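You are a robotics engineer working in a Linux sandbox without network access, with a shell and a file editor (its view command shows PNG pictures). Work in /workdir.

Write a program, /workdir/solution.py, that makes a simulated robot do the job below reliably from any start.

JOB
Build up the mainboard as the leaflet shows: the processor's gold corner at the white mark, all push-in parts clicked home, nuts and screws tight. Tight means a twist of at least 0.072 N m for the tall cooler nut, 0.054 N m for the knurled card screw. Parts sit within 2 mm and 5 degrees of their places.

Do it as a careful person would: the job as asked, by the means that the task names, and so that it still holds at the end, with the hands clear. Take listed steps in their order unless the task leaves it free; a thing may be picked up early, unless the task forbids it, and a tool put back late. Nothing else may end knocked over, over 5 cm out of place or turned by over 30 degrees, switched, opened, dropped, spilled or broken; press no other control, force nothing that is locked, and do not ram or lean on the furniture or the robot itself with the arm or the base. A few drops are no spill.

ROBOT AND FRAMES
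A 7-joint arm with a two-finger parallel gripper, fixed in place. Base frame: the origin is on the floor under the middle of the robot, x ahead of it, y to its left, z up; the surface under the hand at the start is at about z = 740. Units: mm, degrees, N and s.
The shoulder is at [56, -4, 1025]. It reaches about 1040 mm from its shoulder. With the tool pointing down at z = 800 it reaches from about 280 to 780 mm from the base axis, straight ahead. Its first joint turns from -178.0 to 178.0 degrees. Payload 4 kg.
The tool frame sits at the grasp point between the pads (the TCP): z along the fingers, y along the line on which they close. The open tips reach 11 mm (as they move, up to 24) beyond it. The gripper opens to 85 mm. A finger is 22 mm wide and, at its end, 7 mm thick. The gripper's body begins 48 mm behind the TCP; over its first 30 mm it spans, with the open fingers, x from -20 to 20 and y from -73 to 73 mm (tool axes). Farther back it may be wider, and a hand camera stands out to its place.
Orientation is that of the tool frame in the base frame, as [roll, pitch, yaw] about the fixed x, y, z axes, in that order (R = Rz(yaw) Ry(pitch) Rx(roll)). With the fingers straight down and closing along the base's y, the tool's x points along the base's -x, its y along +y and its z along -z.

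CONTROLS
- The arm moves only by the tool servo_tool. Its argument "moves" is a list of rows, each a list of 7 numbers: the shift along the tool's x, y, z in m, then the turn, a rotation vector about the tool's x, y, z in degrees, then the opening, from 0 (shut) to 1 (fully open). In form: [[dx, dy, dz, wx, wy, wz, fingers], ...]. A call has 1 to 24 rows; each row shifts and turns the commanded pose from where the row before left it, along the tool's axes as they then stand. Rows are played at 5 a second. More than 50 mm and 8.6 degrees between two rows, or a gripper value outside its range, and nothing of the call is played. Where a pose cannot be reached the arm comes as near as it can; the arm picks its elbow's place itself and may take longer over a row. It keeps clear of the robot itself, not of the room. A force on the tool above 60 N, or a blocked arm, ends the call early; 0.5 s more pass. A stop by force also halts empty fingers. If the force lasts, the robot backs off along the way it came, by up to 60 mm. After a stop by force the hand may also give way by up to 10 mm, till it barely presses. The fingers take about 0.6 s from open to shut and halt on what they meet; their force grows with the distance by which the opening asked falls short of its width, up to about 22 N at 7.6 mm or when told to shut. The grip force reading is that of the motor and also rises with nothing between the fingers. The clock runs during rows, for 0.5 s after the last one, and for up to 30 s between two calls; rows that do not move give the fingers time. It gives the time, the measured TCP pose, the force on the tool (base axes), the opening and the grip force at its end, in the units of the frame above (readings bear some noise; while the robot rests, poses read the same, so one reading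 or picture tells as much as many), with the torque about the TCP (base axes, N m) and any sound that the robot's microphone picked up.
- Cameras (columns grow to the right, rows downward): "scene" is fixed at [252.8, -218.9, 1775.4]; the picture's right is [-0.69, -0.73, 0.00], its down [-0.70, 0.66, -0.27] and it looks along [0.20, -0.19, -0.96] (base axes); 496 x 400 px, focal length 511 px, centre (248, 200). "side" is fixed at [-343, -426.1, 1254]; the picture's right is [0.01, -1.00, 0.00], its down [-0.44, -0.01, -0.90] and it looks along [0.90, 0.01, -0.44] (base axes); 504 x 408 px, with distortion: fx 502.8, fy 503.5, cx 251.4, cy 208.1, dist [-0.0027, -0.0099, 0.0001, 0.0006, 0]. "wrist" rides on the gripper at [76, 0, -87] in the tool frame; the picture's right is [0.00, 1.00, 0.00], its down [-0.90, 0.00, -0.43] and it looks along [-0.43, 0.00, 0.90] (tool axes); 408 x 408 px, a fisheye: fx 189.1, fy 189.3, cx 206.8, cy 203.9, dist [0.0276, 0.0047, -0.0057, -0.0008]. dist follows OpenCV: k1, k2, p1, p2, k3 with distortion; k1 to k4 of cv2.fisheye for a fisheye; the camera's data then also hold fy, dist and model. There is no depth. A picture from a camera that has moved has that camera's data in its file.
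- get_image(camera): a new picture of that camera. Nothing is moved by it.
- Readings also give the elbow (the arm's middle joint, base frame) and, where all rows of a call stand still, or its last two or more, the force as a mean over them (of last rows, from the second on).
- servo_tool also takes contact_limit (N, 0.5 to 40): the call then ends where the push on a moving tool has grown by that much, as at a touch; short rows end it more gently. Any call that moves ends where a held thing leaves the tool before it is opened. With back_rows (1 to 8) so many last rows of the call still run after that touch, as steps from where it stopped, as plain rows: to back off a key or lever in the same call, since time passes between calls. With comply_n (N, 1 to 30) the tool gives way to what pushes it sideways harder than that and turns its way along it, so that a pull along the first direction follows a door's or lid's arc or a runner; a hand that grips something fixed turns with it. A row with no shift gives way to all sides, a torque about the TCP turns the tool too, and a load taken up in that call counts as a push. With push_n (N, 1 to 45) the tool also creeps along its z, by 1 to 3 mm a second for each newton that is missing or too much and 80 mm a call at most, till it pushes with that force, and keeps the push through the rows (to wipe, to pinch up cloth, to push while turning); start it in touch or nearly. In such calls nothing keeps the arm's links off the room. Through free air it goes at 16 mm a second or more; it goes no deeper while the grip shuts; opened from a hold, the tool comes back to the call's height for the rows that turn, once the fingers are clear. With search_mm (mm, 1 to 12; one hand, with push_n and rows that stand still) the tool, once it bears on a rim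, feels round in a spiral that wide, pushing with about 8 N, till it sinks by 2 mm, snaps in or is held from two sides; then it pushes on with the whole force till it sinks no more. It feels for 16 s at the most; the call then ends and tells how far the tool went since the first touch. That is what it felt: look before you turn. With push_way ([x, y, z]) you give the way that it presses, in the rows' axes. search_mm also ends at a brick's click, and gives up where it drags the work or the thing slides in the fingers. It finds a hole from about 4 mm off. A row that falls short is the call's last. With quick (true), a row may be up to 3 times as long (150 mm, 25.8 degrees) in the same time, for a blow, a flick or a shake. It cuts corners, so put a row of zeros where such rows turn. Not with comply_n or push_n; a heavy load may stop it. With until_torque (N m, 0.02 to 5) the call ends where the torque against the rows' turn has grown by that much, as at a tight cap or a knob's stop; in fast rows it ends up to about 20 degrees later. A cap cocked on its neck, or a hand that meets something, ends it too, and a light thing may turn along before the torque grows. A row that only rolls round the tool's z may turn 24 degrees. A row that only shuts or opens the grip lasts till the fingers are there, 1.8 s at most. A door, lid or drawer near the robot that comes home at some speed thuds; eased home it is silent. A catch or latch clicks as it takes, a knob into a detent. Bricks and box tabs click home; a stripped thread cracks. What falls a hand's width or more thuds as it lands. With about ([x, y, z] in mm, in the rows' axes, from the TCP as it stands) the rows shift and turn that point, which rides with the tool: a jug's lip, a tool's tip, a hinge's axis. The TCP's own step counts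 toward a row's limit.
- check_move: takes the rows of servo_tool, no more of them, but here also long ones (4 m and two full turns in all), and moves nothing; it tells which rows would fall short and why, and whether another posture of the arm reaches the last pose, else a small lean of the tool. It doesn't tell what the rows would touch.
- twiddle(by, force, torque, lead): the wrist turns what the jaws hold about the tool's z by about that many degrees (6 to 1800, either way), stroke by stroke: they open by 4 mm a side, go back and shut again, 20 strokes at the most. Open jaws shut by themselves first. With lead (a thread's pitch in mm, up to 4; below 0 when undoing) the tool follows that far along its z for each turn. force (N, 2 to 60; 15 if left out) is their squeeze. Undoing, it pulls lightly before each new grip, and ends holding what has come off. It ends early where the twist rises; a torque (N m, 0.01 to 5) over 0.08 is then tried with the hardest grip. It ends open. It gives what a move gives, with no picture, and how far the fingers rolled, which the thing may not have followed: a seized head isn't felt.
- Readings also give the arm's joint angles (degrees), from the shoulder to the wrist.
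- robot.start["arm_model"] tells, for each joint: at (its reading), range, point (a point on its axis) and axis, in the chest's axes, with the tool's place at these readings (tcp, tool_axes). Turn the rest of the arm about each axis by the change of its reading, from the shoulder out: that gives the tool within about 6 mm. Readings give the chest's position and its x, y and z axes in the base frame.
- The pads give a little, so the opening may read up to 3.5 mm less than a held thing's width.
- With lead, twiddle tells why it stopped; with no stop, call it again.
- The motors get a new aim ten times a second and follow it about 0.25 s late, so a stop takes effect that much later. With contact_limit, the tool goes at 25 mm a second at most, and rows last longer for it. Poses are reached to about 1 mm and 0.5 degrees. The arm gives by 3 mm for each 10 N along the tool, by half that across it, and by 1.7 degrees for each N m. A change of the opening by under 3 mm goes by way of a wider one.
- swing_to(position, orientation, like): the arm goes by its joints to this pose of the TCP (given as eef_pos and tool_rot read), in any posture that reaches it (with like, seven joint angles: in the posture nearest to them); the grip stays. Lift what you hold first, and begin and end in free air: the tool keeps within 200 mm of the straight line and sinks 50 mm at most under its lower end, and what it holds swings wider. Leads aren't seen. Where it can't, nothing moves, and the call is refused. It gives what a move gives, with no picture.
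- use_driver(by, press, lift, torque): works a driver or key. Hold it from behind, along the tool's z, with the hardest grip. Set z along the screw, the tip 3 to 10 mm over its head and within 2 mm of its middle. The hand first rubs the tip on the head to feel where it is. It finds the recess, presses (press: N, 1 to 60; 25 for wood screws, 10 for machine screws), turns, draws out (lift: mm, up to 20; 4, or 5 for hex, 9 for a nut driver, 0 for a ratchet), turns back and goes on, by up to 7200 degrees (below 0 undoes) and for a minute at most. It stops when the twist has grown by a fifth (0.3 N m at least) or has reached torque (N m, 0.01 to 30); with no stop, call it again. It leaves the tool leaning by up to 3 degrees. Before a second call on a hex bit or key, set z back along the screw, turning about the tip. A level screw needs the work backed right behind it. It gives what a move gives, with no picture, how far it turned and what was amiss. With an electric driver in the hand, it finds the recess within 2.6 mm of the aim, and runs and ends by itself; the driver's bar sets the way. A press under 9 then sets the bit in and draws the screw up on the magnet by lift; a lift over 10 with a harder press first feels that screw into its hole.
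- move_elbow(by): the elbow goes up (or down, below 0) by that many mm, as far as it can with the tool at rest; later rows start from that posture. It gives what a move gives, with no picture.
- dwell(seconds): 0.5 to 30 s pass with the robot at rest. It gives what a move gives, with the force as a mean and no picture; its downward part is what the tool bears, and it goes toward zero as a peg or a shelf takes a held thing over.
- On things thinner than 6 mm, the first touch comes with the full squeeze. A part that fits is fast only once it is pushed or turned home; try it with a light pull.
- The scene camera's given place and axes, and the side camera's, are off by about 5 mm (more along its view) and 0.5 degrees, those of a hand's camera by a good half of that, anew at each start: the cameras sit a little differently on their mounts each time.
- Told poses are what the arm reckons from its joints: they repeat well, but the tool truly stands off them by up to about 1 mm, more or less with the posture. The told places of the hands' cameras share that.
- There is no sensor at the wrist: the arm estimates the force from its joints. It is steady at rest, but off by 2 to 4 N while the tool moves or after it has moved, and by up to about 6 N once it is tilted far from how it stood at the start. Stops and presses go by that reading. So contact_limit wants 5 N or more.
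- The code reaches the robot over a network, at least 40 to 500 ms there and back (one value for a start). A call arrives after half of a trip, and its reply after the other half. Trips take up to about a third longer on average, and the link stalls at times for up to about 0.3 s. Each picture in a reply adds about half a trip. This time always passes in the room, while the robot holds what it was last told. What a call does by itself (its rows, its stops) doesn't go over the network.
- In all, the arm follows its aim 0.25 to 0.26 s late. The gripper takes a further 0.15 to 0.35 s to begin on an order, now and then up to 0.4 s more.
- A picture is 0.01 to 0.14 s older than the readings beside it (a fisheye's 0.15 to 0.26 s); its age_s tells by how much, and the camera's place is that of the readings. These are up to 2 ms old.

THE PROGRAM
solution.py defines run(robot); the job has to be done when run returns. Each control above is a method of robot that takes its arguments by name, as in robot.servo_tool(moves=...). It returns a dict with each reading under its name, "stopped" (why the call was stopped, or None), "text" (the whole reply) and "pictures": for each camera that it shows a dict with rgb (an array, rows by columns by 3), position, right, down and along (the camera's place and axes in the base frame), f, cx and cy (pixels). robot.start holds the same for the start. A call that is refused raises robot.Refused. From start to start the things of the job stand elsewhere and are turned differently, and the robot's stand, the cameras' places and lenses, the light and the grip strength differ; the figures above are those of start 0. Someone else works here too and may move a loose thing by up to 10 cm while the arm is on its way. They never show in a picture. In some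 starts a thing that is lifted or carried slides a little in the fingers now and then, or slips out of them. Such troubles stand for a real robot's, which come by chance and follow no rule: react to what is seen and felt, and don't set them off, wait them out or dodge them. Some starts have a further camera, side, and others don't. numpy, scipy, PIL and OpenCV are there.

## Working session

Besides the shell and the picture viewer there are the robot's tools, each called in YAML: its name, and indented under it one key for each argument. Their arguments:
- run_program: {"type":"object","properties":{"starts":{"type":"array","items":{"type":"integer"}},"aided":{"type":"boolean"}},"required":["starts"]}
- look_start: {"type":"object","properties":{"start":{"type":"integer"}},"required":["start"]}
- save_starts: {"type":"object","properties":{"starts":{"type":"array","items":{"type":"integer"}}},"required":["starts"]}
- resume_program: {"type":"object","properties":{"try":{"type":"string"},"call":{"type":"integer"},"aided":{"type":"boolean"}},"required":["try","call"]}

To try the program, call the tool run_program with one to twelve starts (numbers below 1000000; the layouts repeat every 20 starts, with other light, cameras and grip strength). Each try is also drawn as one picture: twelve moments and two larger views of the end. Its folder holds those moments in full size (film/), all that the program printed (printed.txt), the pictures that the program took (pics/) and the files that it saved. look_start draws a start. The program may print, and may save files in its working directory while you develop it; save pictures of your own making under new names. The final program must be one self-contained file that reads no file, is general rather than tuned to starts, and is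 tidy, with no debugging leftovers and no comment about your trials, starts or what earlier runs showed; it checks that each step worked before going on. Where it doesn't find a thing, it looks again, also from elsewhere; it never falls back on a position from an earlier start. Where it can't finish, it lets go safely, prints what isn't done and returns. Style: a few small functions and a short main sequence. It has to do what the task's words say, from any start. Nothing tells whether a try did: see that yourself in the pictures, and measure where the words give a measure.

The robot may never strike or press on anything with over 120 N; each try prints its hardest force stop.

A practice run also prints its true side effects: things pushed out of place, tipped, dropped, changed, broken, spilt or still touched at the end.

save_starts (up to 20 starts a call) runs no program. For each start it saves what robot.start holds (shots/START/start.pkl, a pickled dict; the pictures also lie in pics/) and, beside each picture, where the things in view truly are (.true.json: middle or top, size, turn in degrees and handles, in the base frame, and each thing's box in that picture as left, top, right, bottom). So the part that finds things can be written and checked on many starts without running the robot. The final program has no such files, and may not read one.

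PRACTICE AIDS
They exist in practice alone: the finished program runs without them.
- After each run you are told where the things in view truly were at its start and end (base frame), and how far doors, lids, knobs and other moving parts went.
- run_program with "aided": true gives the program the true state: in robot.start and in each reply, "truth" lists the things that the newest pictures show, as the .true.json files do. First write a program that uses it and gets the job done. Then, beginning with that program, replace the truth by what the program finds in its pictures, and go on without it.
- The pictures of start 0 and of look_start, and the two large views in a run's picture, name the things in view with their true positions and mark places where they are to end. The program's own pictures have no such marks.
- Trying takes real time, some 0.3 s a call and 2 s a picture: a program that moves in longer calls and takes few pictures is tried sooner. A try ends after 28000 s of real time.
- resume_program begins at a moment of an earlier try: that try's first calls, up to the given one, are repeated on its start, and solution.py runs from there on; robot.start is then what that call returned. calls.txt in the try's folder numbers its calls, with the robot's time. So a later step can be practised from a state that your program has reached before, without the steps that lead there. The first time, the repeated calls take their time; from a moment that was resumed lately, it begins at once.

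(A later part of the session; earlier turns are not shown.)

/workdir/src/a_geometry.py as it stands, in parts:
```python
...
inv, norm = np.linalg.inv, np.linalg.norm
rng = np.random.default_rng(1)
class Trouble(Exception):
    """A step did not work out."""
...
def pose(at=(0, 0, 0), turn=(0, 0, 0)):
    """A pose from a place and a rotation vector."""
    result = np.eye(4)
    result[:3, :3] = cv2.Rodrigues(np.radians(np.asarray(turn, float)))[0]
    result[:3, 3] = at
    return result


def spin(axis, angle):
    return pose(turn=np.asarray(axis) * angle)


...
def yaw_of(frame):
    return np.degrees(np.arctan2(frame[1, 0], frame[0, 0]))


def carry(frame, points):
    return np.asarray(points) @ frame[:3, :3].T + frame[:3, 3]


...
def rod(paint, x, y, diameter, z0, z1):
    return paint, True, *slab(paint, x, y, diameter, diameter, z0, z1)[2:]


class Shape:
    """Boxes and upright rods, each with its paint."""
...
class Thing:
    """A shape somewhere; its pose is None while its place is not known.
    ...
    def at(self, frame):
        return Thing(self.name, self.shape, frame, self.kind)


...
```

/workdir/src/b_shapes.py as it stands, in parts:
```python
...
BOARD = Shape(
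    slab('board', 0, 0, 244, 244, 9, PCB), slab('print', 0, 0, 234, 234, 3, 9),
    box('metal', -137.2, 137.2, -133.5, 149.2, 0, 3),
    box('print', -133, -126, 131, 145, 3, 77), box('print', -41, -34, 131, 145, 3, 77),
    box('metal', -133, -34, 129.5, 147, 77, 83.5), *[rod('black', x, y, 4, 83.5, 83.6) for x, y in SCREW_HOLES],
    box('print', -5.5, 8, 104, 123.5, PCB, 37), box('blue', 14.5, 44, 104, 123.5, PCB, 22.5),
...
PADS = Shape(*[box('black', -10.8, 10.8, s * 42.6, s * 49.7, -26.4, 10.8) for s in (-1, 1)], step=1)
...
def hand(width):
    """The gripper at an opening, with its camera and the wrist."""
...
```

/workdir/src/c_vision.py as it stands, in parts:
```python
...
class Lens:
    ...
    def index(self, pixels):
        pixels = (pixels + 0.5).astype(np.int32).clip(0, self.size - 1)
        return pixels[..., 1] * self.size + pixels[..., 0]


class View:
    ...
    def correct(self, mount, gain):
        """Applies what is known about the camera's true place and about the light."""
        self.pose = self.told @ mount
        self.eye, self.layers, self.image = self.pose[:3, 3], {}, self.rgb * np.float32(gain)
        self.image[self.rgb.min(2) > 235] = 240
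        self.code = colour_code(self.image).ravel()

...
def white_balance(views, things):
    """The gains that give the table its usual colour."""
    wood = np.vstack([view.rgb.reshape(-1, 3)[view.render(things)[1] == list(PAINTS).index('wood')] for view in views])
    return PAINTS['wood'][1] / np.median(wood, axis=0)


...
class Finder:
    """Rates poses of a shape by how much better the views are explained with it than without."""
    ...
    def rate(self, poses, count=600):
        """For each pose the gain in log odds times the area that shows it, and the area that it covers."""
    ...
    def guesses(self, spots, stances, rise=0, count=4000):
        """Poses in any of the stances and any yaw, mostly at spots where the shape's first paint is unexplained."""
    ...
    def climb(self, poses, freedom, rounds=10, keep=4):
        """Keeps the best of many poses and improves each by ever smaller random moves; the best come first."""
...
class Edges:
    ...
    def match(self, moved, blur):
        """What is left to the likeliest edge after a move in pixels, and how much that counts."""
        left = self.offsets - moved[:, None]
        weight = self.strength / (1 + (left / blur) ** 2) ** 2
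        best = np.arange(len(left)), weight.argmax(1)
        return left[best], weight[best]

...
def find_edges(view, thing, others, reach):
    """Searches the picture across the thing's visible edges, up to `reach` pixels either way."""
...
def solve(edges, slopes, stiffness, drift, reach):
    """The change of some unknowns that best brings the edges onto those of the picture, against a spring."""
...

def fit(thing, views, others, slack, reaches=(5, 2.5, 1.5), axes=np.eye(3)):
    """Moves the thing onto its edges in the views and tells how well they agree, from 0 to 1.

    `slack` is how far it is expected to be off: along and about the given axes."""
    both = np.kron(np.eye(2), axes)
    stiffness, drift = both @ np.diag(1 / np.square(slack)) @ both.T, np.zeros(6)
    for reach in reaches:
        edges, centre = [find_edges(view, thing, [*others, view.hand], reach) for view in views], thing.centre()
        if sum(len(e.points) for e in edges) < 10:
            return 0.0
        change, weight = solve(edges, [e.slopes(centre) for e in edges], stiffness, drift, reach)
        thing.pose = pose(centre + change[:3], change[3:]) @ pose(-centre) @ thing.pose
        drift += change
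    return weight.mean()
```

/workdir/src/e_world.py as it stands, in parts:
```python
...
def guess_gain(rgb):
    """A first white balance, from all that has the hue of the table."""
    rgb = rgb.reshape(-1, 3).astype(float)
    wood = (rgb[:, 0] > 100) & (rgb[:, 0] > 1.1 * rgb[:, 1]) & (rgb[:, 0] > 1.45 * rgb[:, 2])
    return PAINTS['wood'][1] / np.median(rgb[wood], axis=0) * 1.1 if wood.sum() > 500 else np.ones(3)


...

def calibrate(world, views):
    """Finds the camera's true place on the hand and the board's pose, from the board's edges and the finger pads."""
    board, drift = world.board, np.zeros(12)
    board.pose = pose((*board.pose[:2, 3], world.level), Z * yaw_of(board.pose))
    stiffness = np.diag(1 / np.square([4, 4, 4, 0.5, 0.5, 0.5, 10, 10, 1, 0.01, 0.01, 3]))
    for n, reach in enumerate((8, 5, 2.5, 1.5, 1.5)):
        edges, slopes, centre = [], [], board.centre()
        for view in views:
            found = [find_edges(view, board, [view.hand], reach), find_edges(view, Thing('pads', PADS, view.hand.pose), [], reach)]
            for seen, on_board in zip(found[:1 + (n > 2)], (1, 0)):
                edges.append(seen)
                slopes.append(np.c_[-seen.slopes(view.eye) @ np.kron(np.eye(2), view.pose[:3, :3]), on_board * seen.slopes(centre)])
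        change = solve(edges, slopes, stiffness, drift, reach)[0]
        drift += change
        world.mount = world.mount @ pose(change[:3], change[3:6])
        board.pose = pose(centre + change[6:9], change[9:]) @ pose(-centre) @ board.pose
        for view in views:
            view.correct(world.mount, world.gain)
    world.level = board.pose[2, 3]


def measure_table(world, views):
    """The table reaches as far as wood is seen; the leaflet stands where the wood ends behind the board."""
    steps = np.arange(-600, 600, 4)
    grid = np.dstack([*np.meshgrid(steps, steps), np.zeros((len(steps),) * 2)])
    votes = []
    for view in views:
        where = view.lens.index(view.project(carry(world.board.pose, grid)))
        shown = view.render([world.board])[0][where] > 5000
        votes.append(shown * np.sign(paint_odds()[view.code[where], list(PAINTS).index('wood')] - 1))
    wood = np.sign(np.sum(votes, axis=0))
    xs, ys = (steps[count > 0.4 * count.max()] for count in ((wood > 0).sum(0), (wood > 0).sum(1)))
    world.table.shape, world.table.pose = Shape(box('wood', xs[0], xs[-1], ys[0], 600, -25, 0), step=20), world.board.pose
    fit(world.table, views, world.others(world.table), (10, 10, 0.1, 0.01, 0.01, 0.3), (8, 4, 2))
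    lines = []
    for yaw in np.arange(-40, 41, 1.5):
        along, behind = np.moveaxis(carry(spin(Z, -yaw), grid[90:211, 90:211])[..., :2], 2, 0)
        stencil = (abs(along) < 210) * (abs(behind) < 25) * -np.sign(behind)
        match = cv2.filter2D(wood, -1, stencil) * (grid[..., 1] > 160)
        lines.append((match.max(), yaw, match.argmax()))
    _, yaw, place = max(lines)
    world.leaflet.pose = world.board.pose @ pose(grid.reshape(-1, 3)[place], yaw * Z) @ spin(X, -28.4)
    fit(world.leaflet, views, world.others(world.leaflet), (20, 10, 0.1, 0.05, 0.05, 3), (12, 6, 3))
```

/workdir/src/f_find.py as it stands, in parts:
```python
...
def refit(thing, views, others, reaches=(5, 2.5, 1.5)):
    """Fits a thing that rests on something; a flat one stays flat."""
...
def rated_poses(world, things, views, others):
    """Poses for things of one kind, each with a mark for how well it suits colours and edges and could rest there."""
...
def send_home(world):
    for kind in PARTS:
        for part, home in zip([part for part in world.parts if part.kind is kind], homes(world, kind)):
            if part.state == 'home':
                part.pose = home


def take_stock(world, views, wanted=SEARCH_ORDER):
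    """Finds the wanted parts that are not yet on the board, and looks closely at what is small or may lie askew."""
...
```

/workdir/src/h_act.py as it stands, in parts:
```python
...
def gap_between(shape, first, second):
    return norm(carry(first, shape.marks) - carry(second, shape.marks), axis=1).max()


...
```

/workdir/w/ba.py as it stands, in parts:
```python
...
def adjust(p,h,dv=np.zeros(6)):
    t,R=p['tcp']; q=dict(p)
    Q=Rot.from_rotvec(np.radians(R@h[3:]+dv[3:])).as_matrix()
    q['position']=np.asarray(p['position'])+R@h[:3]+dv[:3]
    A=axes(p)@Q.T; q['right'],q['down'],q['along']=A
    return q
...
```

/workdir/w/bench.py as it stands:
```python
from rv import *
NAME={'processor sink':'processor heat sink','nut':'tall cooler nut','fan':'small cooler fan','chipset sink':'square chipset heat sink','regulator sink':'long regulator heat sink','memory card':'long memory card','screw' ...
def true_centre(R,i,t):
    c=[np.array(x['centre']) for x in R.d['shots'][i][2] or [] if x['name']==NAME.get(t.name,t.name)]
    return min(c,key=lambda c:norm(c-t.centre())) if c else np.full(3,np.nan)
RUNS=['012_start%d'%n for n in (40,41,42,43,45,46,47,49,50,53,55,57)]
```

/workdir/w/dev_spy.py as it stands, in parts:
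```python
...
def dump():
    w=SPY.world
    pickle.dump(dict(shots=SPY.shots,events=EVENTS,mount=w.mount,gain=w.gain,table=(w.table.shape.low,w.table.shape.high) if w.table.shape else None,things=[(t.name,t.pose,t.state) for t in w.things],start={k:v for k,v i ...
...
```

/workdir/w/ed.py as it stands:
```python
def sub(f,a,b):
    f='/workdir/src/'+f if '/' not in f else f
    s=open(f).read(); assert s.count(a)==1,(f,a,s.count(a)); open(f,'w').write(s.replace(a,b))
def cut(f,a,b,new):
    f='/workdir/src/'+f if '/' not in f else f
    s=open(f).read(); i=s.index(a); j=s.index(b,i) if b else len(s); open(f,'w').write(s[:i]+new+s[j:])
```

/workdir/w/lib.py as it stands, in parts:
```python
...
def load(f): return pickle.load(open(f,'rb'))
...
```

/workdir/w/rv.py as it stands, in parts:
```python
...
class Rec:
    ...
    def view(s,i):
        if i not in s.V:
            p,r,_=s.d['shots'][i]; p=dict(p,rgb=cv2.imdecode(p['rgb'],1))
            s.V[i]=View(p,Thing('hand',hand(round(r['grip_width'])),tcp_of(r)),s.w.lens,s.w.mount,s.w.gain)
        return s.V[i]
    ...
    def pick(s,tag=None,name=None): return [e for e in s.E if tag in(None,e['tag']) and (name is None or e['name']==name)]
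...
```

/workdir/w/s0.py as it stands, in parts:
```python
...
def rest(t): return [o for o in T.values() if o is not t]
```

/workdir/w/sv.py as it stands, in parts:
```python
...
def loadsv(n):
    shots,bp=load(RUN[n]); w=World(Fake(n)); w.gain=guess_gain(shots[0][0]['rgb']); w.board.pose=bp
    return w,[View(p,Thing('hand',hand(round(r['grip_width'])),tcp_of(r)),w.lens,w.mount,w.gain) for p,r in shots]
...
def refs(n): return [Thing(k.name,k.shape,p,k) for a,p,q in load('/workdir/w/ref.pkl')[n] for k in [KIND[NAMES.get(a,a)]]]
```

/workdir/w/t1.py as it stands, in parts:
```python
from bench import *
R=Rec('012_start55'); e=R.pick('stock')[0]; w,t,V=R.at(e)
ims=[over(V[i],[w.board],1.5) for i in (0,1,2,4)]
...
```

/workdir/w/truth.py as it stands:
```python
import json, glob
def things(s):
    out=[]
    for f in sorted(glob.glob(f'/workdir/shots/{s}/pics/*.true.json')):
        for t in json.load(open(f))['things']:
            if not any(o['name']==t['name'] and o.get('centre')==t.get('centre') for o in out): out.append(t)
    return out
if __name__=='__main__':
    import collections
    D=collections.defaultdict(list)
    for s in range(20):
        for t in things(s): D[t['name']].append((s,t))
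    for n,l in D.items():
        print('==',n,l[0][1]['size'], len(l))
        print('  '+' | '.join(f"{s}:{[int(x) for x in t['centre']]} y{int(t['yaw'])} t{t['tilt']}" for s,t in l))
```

```bash
cd /workdir/w; grep -l failed ../runs/01[34]_*/log.txt | wc -l; grep -h failed ../runs/01[34]_*/log.txt | cut -c1-150; cat > data.py <<'E'
"""all recorded surveys: Data(key) -> w (uncalibrated), V (views), n (layout), tags"""
from bench import *
import sv
KEYS=['013_start%d'%n for n in range(60,72)]+['014_start%d'%n for n in range(72,80)]+RUNS+['sv%d'%n for n in range(20)]
class Data:
    def __init__(s,key,cal=True):
        s.key=key; s.tags={}
        if key[:2]=='sv':
            s.n=int(key[2:]); s.w,s.V=sv.loadsv(s.n); s.truth=None
        else:
            s.n=int(key.split('start')[1])%20; R=Rec(key); s.w=w=R.w; w.mount=np.eye(4); s.R=R
            e=R.pick('stock'); m=len(e[0]['shots']) if e else len(R.d['shots'])
            first=R.d['shots'][0][0]; w.gain=guess_gain(cv2.imdecode(first['rgb'],1)); s.V=[R.view(i) for i in range(m)]
            if not e: s.tags=dict(R.E[-1]['tags'])
            w.board.pose=None
        if cal:
            c=load('/workdir/w/cal52.pkl')[key]; w=s.w; w.mount,w.board.pose,w.gain=c['mount'],c['board'],c['gain']; w.level=w.board.pose[2,3]
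            w.table.shape=Shape(('wood',False,*c['table']),step=20); w.table.pose=c['tablepose']; w.leaflet.pose=c['leaflet']
            for v in s.V: v.correct(w.mount,w.gain)
    def true(s):
        R=sv.refs(s.n); out={}
        for t in [*s.w.furniture.values(),*s.w.parts]:
            r=next(r for r in R if r.name==t.name); R.remove(r); out[t]=r.pose
        return out
def first_board(w,view):
    spots=w.spots(w.arm.shoulder,900); finder=Finder(BOARD,[view],[])
    w.board.pose=finder.climb(finder.guesses(spots,[pose(w.level*Z)]),(30,30,0,0,0,15))[0]; return fit(w.board,[view],[],(10,10,5,.5,.5,3))
E
cat > c5.py <<'E'
from data import *
from multiprocessing import Pool
def go(key):
    D=Data(key,False); w,V=D.w,D.V[:11]; q0=first_board(w,V[0]); t0=time.time()
    calibrate(w,V[1:]); dt=time.time()-t0; measure_table(w,V); w.gain=white_balance(V,[w.board,w.table])
    for v in V: v.correct(w.mount,w.gain)
    q=[fit(w.board.at(w.board.pose),[v],[],(.01,)*6,(1.5,)) for v in V]
    return key,D.n,q0,q,dt,dict(mount=w.mount,board=w.board.pose,gain=w.gain,table=(w.table.shape.low[0],w.table.shape.high[0]),tablepose=w.table.pose,leaflet=w.leaflet.pose)
with Pool(2) as p: res=p.map(go,KEYS)
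pickle.dump({r[0]:r[-1] for r in res},open('cal52.pkl','wb'))
for n in range(20):
    rs=[r for r in res if r[1]==n]; B=np.array([[*r[-1]['board'][:3,3],yaw_of(r[-1]['board'])] for r in rs]); m=np.median(B,0)
    print(n,' | '.join(f"{r[0][-2:]} q{r[2]:.2f} {min(r[3][1:3]):.2f} {np.median(r[3][3:]):.2f} {(b-[*m[:2],740,-135]).round(1)}" for r,b in zip(rs,B)))
print(np.mean([r[4] for r in res]))
E
export OMP_NUM_THREADS=1 OPENBLAS_NUM_THREADS=1; time python3 c5.py
```

```text
0
0 60 q0.36 0.35 0.35 [-0.6  0.3 -0.4 -0.1] | 40 q0.34 0.34 0.35 [ 0.  -0.2  0.  -0. ] | v0 q0.47 0.44 0.49 [ 0.6  0.  -0.1 -0. ]
1 61 q0.47 0.45 0.49 [-0.3  0.  -0.6  0. ] | 41 q0.48 0.47 0.50 [ 0.1 -0.1  0.  -0. ] | v1 q0.49 0.46 0.49 [ 0.   0.2 -0.5  0. ]
2 62 q0.38 0.35 0.38 [ 0.6  0.  -0.1 -0. ] | 42 q0.44 0.40 0.45 [-0.2 -0.6  0.4 -0. ] | v2 q0.34 0.27 0.31 [ 0.   0.   0.4 -0. ]
3 63 q0.40 0.34 0.36 [-0.3  0.1  0.3 -0. ] | 43 q0.39 0.33 0.35 [ 0.  -1.   0.1 -0.1] | v3 q0.45 0.40 0.42 [ 0.1  0.  -0.1 -0. ]
4 64 q0.39 0.37 0.37 [ 0.1 -0.5  0.1 -0.1] | v4 q0.38 0.35 0.38 [-0.1  0.5 -0.2 -0. ]
5 65 q0.34 0.29 0.31 [-0.   0.4  0.3 -0. ] | 45 q0.41 0.38 0.39 [ 0.   0.  -0.2 -0.1] | v5 q0.42 0.38 0.41 [ 0.7 -0.7 -0.4 -0. ]
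6 66 q0.43 0.40 0.45 [-0.2 -0.4  0.4  0. ] | 46 q0.39 0.38 0.41 [ 0.2  0.  -0.7 -0. ] | v6 q0.39 0.39 0.42 [ 0.   0.  -0.5 -0. ]
7 67 q0.42 0.41 0.40 [-0.5  0.2 -0.4 -0. ] | 47 q0.47 0.44 0.49 [ 0.  -0.1 -0.5 -0.1] | v7 q0.40 0.42 0.43 [ 0.7  0.  -0.6  0. ]
8 68 q0.48 0.43 0.47 [-0.3 -0.9  0.1 -0.1] | v8 q0.45 0.42 0.46 [0.3 0.9 0.  0.1]
9 69 q0.43 0.39 0.42 [ 0.4  0.  -0.3  0. ] | 49 q0.44 0.39 0.42 [-0.3  0.3  0.4 -0. ] | v9 q0.47 0.43 0.44 [ 0.  -0.7  0.  -0. ]
10 70 q0.44 0.43 0.47 [-0.3  0.  -0.2 -0.1] | 50 q0.35 0.33 0.36 [ 0.   0.3  0.3 -0.1] | 10 q0.34 0.29 0.33 [ 0.  -0.4  0.3 -0.1]
11 71 q0.48 0.43 0.48 [ 0.2 -0.1  0.1 -0. ] | 11 q0.43 0.39 0.41 [-0.2  0.1  0.2 -0. ]
12 72 q0.47 0.41 0.45 [ 0.3 -0.2  0.7 -0. ] | 12 q0.45 0.39 0.43 [-0.3  0.2 -0.4 -0. ]
13 73 q0.39 0.34 0.38 [ 0.   0.2 -0.8 -0. ] | 53 q0.40 0.36 0.38 [-0.6 -0.2 -0.4 -0.1] | 13 q0.41 0.37 0.40 [ 0.3  0.  -0.3 -0.1]
14 74 q0.48 0.41 0.45 [ 0.  -0.8 -0.7 -0. ] | 14 q0.46 0.41 0.44 [-0.   0.8 -0.3  0. ]
15 75 q0.44 0.43 0.44 [ 0.  -0.6  0.5 -0. ] | 55 q0.43 0.20 0.45 [3.4 0.  0.9 0. ] | 15 q0.36 0.35 0.36 [-0.4  0.1 -0.  -0. ]
16 76 q0.43 0.40 0.45 [-0.1 -0.  -0.4 -0. ] | 16 q0.42 0.40 0.45 [ 0.1  0.  -0.4 -0. ]
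17 77 q0.42 0.40 0.46 [ 0.   0.4 -0.7  0. ] | 57 q0.38 0.38 0.43 [ 0.   0.  -0.4 -0. ] | 17 q0.39 0.41 0.45 [-0.2 -0.7 -0.1 -0.1]
18 78 q0.47 0.45 0.47 [-0.6  0.1 -0.5 -0. ] | 18 q0.49 0.46 0.47 [ 0.6 -0.1 -0.3  0. ]
19 79 q0.37 0.31 0.34 [ 0.2 -0.6 -0.2  0. ] | 19 q0.37 0.31 0.33 [-0.2  0.6 -0.5  0.1]
1.7636919159155626
real	2m8.052s
user	3m29.732s
sys	0m21.823s
```

```bash
cd /workdir/w; cat > c6.py <<'E'
from data import *
from multiprocessing import Pool
def cal(world, views, plan):
    board, drift = world.board, np.zeros(12)
    board.pose = pose((*board.pose[:2, 3], world.level), Z * yaw_of(board.pose))
    stiffness = np.diag(1 / np.square([4, 4, 4, 0.5, 0.5, 0.5, 10, 10, 1, 0.01, 0.01, 3]))
    for reach,count in plan:
        edges, slopes, centre = [], [], board.centre()
        for view in views[:count]:
            found = [find_edges(view, board, [view.hand], reach), find_edges(view, Thing('pads', PADS, view.hand.pose), [], reach)]
            for seen, on_board in zip(found[:1 + (reach < 2)], (1, 0)):
                edges.append(seen)
                slopes.append(np.c_[-seen.slopes(view.eye) @ np.kron(np.eye(2), view.pose[:3, :3]), on_board * seen.slopes(centre)])
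        change = solve(edges, slopes, stiffness, drift, reach)[0]
        drift += change
        world.mount = world.mount @ pose(change[:3], change[3:6])
        board.pose = pose(centre + change[6:9], change[9:]) @ pose(-centre) @ board.pose
        for view in views:
            view.correct(world.mount, world.gain)
def rough(world,views):
    rows, offsets = [0.1*np.eye(6)], [np.zeros(6)]
    for view in views:
        seen = world.board.at(Finder(BOARD, [view], []).climb(world.board.pose[None], (5, 5, 0, 0, 0, 0.5))[0])
        fit(seen, [view], [], (4, 4, 4, 0.1, 0.1, 1),(8,4,2))
        rows.append(np.c_[np.eye(3), -view.pose[:3,:3]]); offsets.append((seen.pose - world.board.pose)[:3,3])
    s=np.linalg.lstsq(np.vstack(rows),np.concatenate(offsets),rcond=None)[0]
    world.board.pose=pose(s[:3])@world.board.pose; world.mount=world.mount@pose(s[3:])
    return s
PLANS={'old':[(8,10),(5,10),(2.5,10),(1.5,10),(1.5,10)],'a':[(14,4),(8,4),(5,4),(2.5,10),(1.5,10),(1.5,10)],'r':[(5,10),(2.5,10),(1.5,10),(1.5,10)]}
def go(key):
    D=Data(key); w,V=D.w,D.V[:11]; m0,b0=w.mount,w.board.pose; out={}; r=np.random.default_rng(KEYS.index(key))
    for k in range(2):
      m=(np.eye(4) if key=='012_start55' else m0@pose(r.normal(0,3.5,3),r.normal(0,.3,3)))
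      for name,plan in PLANS.items():
        w.mount=m; w.level=740
        for v in V: v.correct(w.mount,w.gain)
        w.board.pose=b0; fit(w.board,[V[0]],[],(10,10,5,.5,.5,3),(8,5,2.5,1.5))
        if name=='r':
            rough(w,[V[1],V[2],V[4],V[5]])
            for v in V: v.correct(w.mount,w.gain)
        cal(w,V[1:],plan); q=[fit(w.board.at(w.board.pose),[v],[],(.01,)*6,(1.5,)) for v in V[1:]]
        out.setdefault(name,[]).append((min(q[:2])/np.median(q[2:]),norm((w.board.pose-b0)[:3,3])))
    return out
with Pool(2) as p: res=p.map(go,['012_start55']+KEYS[:25])
for name in PLANS:
    a=np.array([r[name] for r in res]); print(name,a[0,0],'fail',((a[1:,:,1]>1.2)).sum(),'of',a[1:,:,0].size,np.sort(a[1:,:,1].ravel())[-8:],np.sort(a[1:,:,0].ravel())[:8])
E
export OMP_NUM_THREADS=1 OPENBLAS_NUM_THREADS=1; time python3 c6.py
```

```text
old [0.44 0.06] fail 6 of 50 [ 0.35  0.39  2.63  3.85  5.35 10.58 10.82 12.85] [0.17 0.21 0.28 0.32 0.4  0.4  0.89 0.89]
a [1.   3.77] fail 3 of 50 [ 0.03  0.04  0.05  0.35  0.38  7.11 12.94 14.46] [0.21 0.28 0.32 0.89 0.89 0.89 0.89 0.89]
r [0.48 4.85] fail 3 of 50 [ 0.03  0.04  0.04  0.36  0.37  7.19  8.64 11.17] [0.23 0.49 0.62 0.89 0.89 0.89 0.89 0.9 ]
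real	3m12.840s
user	5m53.499s
sys	0m2.106s
```

```bash
cd /workdir/w; python3 - <<'E'
from ed import *
cut('e_world.py','def calibrate(world, views):','def measure_table','''def adjust(world, views):
    """Moves the camera on the hand, and the board, till the board's edges and the finger pads fit in all the views."""
    board, drift = world.board, np.zeros(12)
    stiffness = np.diag(1 / np.square([4, 4, 4, 0.5, 0.5, 0.5, 10, 10, 1, 0.01, 0.01, 3]))
    for reach in (14, 8, 5, 2.5, 1.5, 1.5):
        edges, slopes, centre = [], [], board.centre()
        for view in views[:4 if reach > 3 else None]:
            found = [find_edges(view, board, [view.hand], reach), find_edges(view, Thing('pads', PADS, view.hand.pose), [], reach)]
            for seen, on_board in zip(found[:1 + (reach < 2)], (1, 0)):
                edges.append(seen)
                slopes.append(np.c_[-seen.slopes(view.eye) @ np.kron(np.eye(2), view.pose[:3, :3]), on_board * seen.slopes(centre)])
        change = solve(edges, slopes, stiffness, drift, reach)[0]
        drift += change
        world.mount = world.mount @ pose(change[:3], change[3:6])
        board.pose = pose(centre + change[6:9], change[9:]) @ pose(-centre) @ board.pose
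        for view in views:
            view.correct(world.mount, world.gain)


def calibrate(world, views):
    """Finds the camera's true place and the board's pose; only then do the first two views, from the sides, agree with the rest."""
    first = pose((*world.board.pose[:2, 3], world.level), Z * yaw_of(world.board.pose))
    for scatter in (0, *[3] * 11):
        world.mount, world.board.pose = pose(rng.normal(0, scatter, 3)), first
        for view in views:
            view.correct(world.mount, world.gain)
        adjust(world, views)
        agreements = [agreement(world.board, [view], []) for view in views]
        if min(agreements[:2]) > 0.75 * np.median(agreements[2:]):
            world.level = world.board.pose[2, 3]
            return
    raise Trouble('the pictures of the board do not agree with each other')


''')
sub('c_vision.py','''def fit(thing, views''','''def agreement(thing, views, others):
    """How well the thing's edges, as it lies, match those in the views: from 0 to 1."""
    weights = np.concatenate([find_edges(view, thing, [*others, view.hand], 1.5).match(np.zeros(1), 0.7)[1] for view in views])
    return weights.sum() / (len(weights) + 5)


def fit(thing, views''')
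E
cat > c7.py <<'E'
from data import *
C=load('cal52.pkl'); key='012_start55'
D=Data(key,False); w,V=D.w,D.V[:11]; first_board(w,V[0]); calibrate(w,V[1:]); measure_table(w,V); w.gain=white_balance(V,[w.board,w.table])
C[key]=dict(mount=w.mount,board=w.board.pose,gain=w.gain,table=(w.table.shape.low[0],w.table.shape.high[0]),tablepose=w.table.pose,leaflet=w.leaflet.pose); print(w.board.pose[:3,3]); pickle.dump(C,open('cal52.pkl','wb'))
E
python3 c7.py
cat > s1.py <<'E'
"""stock benchmark: python3 s1.py FROM TO [seed]"""
from data import *
import lib
from multiprocessing import Pool
def err(t,true):
    if t.pose is None: return 999
    if t.shape.rod.all(): return norm(carry(t.pose,t.shape.marks)-carry(true,t.shape.marks),axis=1).max()
    rep=90 if t.name=='chipset sink' else t.kind.repeat
    return min(gap_between(t.shape,t.pose@spin(Z,a),true) for a in np.arange(0,360,rep))
def go(key):
    D=Data(key); w=D.w; T=D.true(); lib.rng=np.random.default_rng(int(sys.argv[3]) if len(sys.argv)>3 else 0); t0=time.time(); looks=[]
    def look_closely(thing):
        d,i=min((norm(carry(T[p],p.shape.centre)-thing.centre()),i) for i,p in enumerate(w.parts) if ('close',i) in D.tags) if D.tags else (99,0)
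        looks.append(thing.name[:3]+'?'*int(d>30))
        return [D.V[k] for k in D.tags['close',i]] if d<30 else []
    w.look_closely=look_closely
    lib.look_over_board=lambda world:(looks.append('BOARD'),[D.V[v[0]] for k,v in D.tags.items() if k[0]=='board'])[1]
    try: take_stock(w,D.V[:11])
    except Trouble as e: looks.append(str(e))
    out=[]
    for t in T:
        e=min(err(t,T[o]) for o in T if o.name==t.name)
        if e>3 and t.state!='home': out.append(f'{t.name[:7]}:{e:.0f}')
    return f'{key[-2:]} {time.time()-t0:.0f}s '+' '.join(out)+'   | '+' '.join(l for l in looks if len(l)>3)+f' ({len(looks)})'
if __name__=='__main__':
    keys=KEYS[int(sys.argv[1]):int(sys.argv[2])]
    with Pool(2) as p:
        for r in p.imap(go,keys): print(r,flush=True)
E
export OMP_NUM_THREADS=1 OPENBLAS_NUM_THREADS=1; time python3 s1.py 0 20
```

```text
[ 357.02 -498.31  740.04]
60 22s beeper:154 screw:93   |  (3)
61 24s beeper:12   |  (5)
62 25s    | scr? (5)
63 33s beeper:536 chipset:4 nut:661 nut:603 network:80 graphic:23   | bee? nut? nut? nut? nut? nut? nut? nut? nut? (13)
64 23s stand:107   |  (5)
65 23s stand:108 network:4   |  (4)
66 35s stand:107 beeper:147 screw:25   | bee? bee? bee? (6)
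67 27s regulat:3 graphic:11   |  (4)
68 56s    |  (11)
69 22s stand:108 beeper:174 network:86   |  (5)
70 40s stand:9 beeper:161 graphic:25   | bee? bee? bee? bee? (8)
71 26s    |  (5)
72 25s graphic:4   |  (6)
Still running in the background as job /tmp/bash_jobs.1000/fac6ff3a0a2a (pid 6519).
```

```bash
sleep 20; cat /tmp/bash_jobs.1000/fac6ff3a0a2a/stdout | tail -9; top -bn1 | head -12; free -m
```

```text
64 23s stand:107   |  (5)
65 23s stand:108 network:4   |  (4)
66 35s stand:107 beeper:147 screw:25   | bee? bee? bee? (6)
67 27s regulat:3 graphic:11   |  (4)
68 56s    |  (11)
69 22s stand:108 beeper:174 network:86   |  (5)
70 40s stand:9 beeper:161 graphic:25   | bee? bee? bee? bee? (8)
71 26s    |  (5)
72 25s graphic:4   |  (6)
top - 17:56:02 up  9:12,  0 users,  load average: 0.01, 0.63, 0.96
Tasks: 84 total, 1 running, 83 sleep, 0 d-sleep, 0 stopped, 0 zombie
%Cpu(s):  0.0 us,  2.4 sy,  0.0 ni, 97.6 id,  0.0 wa,  0.0 hi,  0.0 si,  0.0 st 
MiB Mem :   3984.7 total,   1142.3 free,   2921.6 used,     89.5 buff/cache     
MiB Swap:      0.0 total,      0.0 free,      0.0 used.   1063.1 avail Mem 

  PID USER      PR  NI    VIRT    RES    SHR S  %CPU  %MEM     TIME+ COMMAND
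    1 root      10 -10   66112  13632   9888 S   0.0   0.3   1:34.86 process_a+
    2 root      20   0       0      0      0 S   0.0   0.0   0:00.01 kthreadd
    3 root      20   0       0      0      0 S   0.0   0.0   0:00.00 pool_work+
    4 root       0 -20       0      0      0 I   0.0   0.0   0:00.00 kworker/R+
    5 root       0 -20       0      0      0 I   0.0   0.0   0:00.00 kworker/R+
               total        used        free      shared  buff/cache   available
Mem:            3984        2921        1142          13          89        1063
Swap:              0           0           0
```

```bash
kill -- -$(cat /tmp/bash_jobs.1000/fac6ff3a0a2a/pid); cd /workdir/w; sed -i 's/with Pool(2) as p/with Pool(2,maxtasksperchild=1) as p/' s1.py; cat > s2.py <<'E'
from s1 import *
def go(key):
    D=Data(key); w=D.w; T=D.true(); out=[]
    for t in w.furniture.values(): t.pose=T[t]
    send_home(w)
    for name in ('graphics card','network card'):
        i,p=next((i,p) for i,p in enumerate(w.parts) if p.name==name)
        for VV in (D.V[:11],D.V[:11]+[D.V[k] for k in D.tags['close',i]]):
            others=w.others(p); p.pose=None; t0=time.time(); r=sorted(rated_poses(w,[p],VV,others),key=lambda e:-e[0]); dt=time.time()-t0
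            F=Finder(p.shape,VV,others); t=p.at(T[p]); q=refit(t,sorted(VV, key=lambda view: norm(view.eye - t.centre()))[:4],others,(3,1.5)); g,c=F.rate(t.pose[None])
            b=r[0][1]; gb,cb=F.rate(b.pose[None])
            out.append(f'{name[:3]} T{q*q*(g[0]+.5*c[0]):.0f}(q{q:.2f} g{g[0]:.0f}) F{r[0][0]:.0f}(g{gb[0]:.0f}) e{err(b,T[p]):.0f}')
        p.pose=T[p]
    return key[-2:]+' '+' | '.join(out)+f' {dt:.1f}s'
with Pool(2,maxtasksperchild=1) as p:
    for r in p.imap(go,KEYS[:20]): print(r,flush=True)
E
export OMP_NUM_THREADS=1 OPENBLAS_NUM_THREADS=1; time python3 s2.py
```

```text
60 gra T1146(q0.31 g9875) F139(g9070) e12 | gra T895(q0.30 g8182) F21(g7324) e17 | net T1775(q0.37 g10930) F769(g11162) e3 | net T1727(q0.33 g13268) F466(g13179) e2 2.6s
61 gra T4790(q0.38 g28942) F3292(g28904) e0 | gra T5477(q0.38 g32811) F4226(g32773) e0 | net T2668(q0.42 g13424) F2108(g13449) e1 | net T3112(q0.40 g16963) F2361(g16986) e1 1.4s
62 gra T7554(q0.45 g33085) F5797(g33064) e1 | gra T7536(q0.44 g35396) F5961(g35347) e1 | net T3781(q0.46 g16049) F2996(g16048) e1 | net T3181(q0.38 g19516) F2237(g19440) e1 1.3s
63 gra T2368(q0.31 g22485) F1151(g22498) e1 | gra T4947(q0.37 g33498) F2674(g33532) e1 | net T1361(q0.32 g11195) F541(g11179) e1 | net T1916(q0.34 g14264) F1108(g14261) e2 2.3s
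64 gra T6217(q0.44 g28210) F4907(g28217) e2 | gra T8173(q0.48 g32183) F4248(g32013) e1 | net T2561(q0.41 g13351) F1781(g13350) e1 | net T2896(q0.41 g15133) F2116(g15123) e1 2.3s
65 gra T6023(q0.41 g32188) F3760(g32195) e2 | gra T5500(q0.38 g34247) F3764(g34330) e2 | net T1484(q0.30 g14198) F784(g14206) e2 | net T1764(q0.29 g18134) F853(g18318) e3 2.1s
66 gra T4776(q0.38 g29020) F348(g27542) e22 | gra T4014(q0.35 g29558) F473(g30693) e6 | net T2282(q0.38 g13938) F1827(g13903) e2 | net T2821(q0.39 g16298) F2203(g16342) e1 1.9s
67 gra T2796(q0.32 g23554) F732(g23601) e2 | gra T3676(q0.34 g27621) F850(g27650) e5 | net T2074(q0.37 g13719) F1167(g13667) e2 | net T2450(q0.35 g17990) F1562(g18024) e2 1.1s
68 gra T7037(q0.44 g33063) F4258(g33070) e2 | gra T6680(q0.44 g31301) F3989(g31272) e2 | net T2193(q0.48 g7075) F53(g6102) e85 | net T1495(q0.42 g6346) F1120(g6355) e2 2.4s
69 gra T5431(q0.40 g30862) F878(g30859) e2 | gra T6883(q0.40 g39526) F1147(g39465) e2 | net T1483(q0.33 g11285) F1128(g11276) e2 | net T1983(q0.35 g13773) F1518(g13735) e1 1.6s
70 gra T4426(q0.38 g28153) F57(g27990) e25 | gra T4003(q0.36 g27879) F101(g28379) e18 | net T3299(q0.44 g15278) F2460(g15260) e1 | net T3594(q0.42 g18497) F2634(g18474) e2 2.1s
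71 gra T6052(q0.44 g28250) F3597(g28154) e1 | gra T6476(q0.40 g35571) F4559(g35591) e1 | net T3025(q0.42 g14741) F2366(g14719) e1 | net T3476(q0.42 g17536) F2472(g17543) e1 2.1s
72 gra T3319(q0.35 g24372) F43(g23644) e66 | gra T2868(q0.33 g23825) F37(g23198) e16 | net T3312(q0.45 g14843) F2630(g14883) e1 | net T3945(q0.44 g18632) F3112(g18604) e1 1.3s
73 gra T5665(q0.43 g26212) F1388(g26267) e1 | gra T6518(q0.44 g29148) F1527(g29145) e1 | net T2018(q0.37 g12003) F1599(g12014) e1 | net T2469(q0.39 g13425) F1960(g13435) e1 2.2s
74 gra T7527(q0.45 g34172) F1651(g34382) e2 | gra T7930(q0.44 g37881) F2715(g37916) e2 | net T2197(q0.47 g7660) F1675(g7653) e1 | net T1984(q0.44 g8020) F1506(g8015) e1 2.4s
75 gra T8056(q0.48 g30763) F6107(g30719) e1 | gra T9960(q0.51 g34254) F7492(g34217) e2 | net T851(q0.38 g4769) F810(g4759) e2 | net T705(q0.34 g5099) F619(g5133) e1 1.7s
76 gra T7608(q0.47 g31363) F6044(g31459) e1 | gra T8944(q0.48 g34518) F7136(g34469) e1 | net T3784(q0.40 g21091) F2923(g21079) e1 | net T3750(q0.39 g22728) F2857(g22731) e1 2.0s
77 gra T9475(q0.52 g30943) F7105(g30936) e2 | gra T10597(q0.55 g31173) F5068(g31113) e2 | net T2645(q0.42 g13060) F1826(g12993) e2 | net T3223(q0.42 g16221) F112(g17749) e79 1.4s
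78 gra T3678(q0.33 g30757) F1255(g31833) e6 | gra T4185(q0.32 g36157) F3009(g36325) e2 | net T1953(q0.39 g11157) F1535(g11147) e1 | net T2839(q0.40 g16104) F1993(g16103) e2 1.4s
79 gra T3272(q0.33 g27827) F2174(g27825) e2 | gra T4997(q0.34 g38660) F3955(g38670) e2 | net T120(q0.21 g1664) F0(g1473) e337 | net T97(q0.19 g1618) F0(g2276) e342 2.1s
real	1m41.940s
user	2m57.130s
sys	0m18.667s
```

```bash
cd /workdir; ls; ls src w; wc -l src/*.py
```

```text
pics
runs
shots
solution.py
src
start0
w
src:
a_geometry.py
b_shapes.py
b_with_kinds.py
c_vision.py
d_arm.py
e_world.py
f_find.py
g_plan.py
h_act.py

w:
ba.py
bench.py
build.py
c1.py
c2.py
c3.py
c4.py
c5.py
c6.py
c7.py
cal20.pkl
cal52.pkl
cam.py
cards0.pkl
cols.pkl
data.py
dev_data.py
dev_layout.py
dev_refs.py
dev_spy.py
dev_survey.py
dev_x1.py
dev_x2.py
e1.py
ed.py
f1.py
f2.py
f3.py
f4.py
fake.py
found.pkl
g1.py
g2.py
ins.py
leaf.py
leaf0.png
leaf1.png
leaf2.png
lg.sh
lib.py
lst.py
m1.py
m2.py
m3.py
m4.py
m5.py
m6.py
m7.py
mos.py
mv.py
p1.py
p2.py
pl.py
ref.pkl
ref.py
rv.py
s0.py
s1.py
s2.py
sheet.py
sheet_scene_0.png
sheet_scene_12.png
sheet_scene_18.png
sheet_scene_6.png
sheet_side_0.png
sheet_side_12.png
sheet_side_18.png
sheet_side_6.png
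sheet_wrist_0.png
sheet_wrist_12.png
sheet_wrist_18.png
sheet_wrist_6.png
sv.py
t.png
t1.py
t2.png
truth.py
  227 src/a_geometry.py
  130 src/b_shapes.py
  121 src/b_with_kinds.py
  271 src/c_vision.py
  135 src/d_arm.py
  175 src/e_world.py
  150 src/f_find.py
  166 src/g_plan.py
  196 src/h_act.py
 1571 total
```

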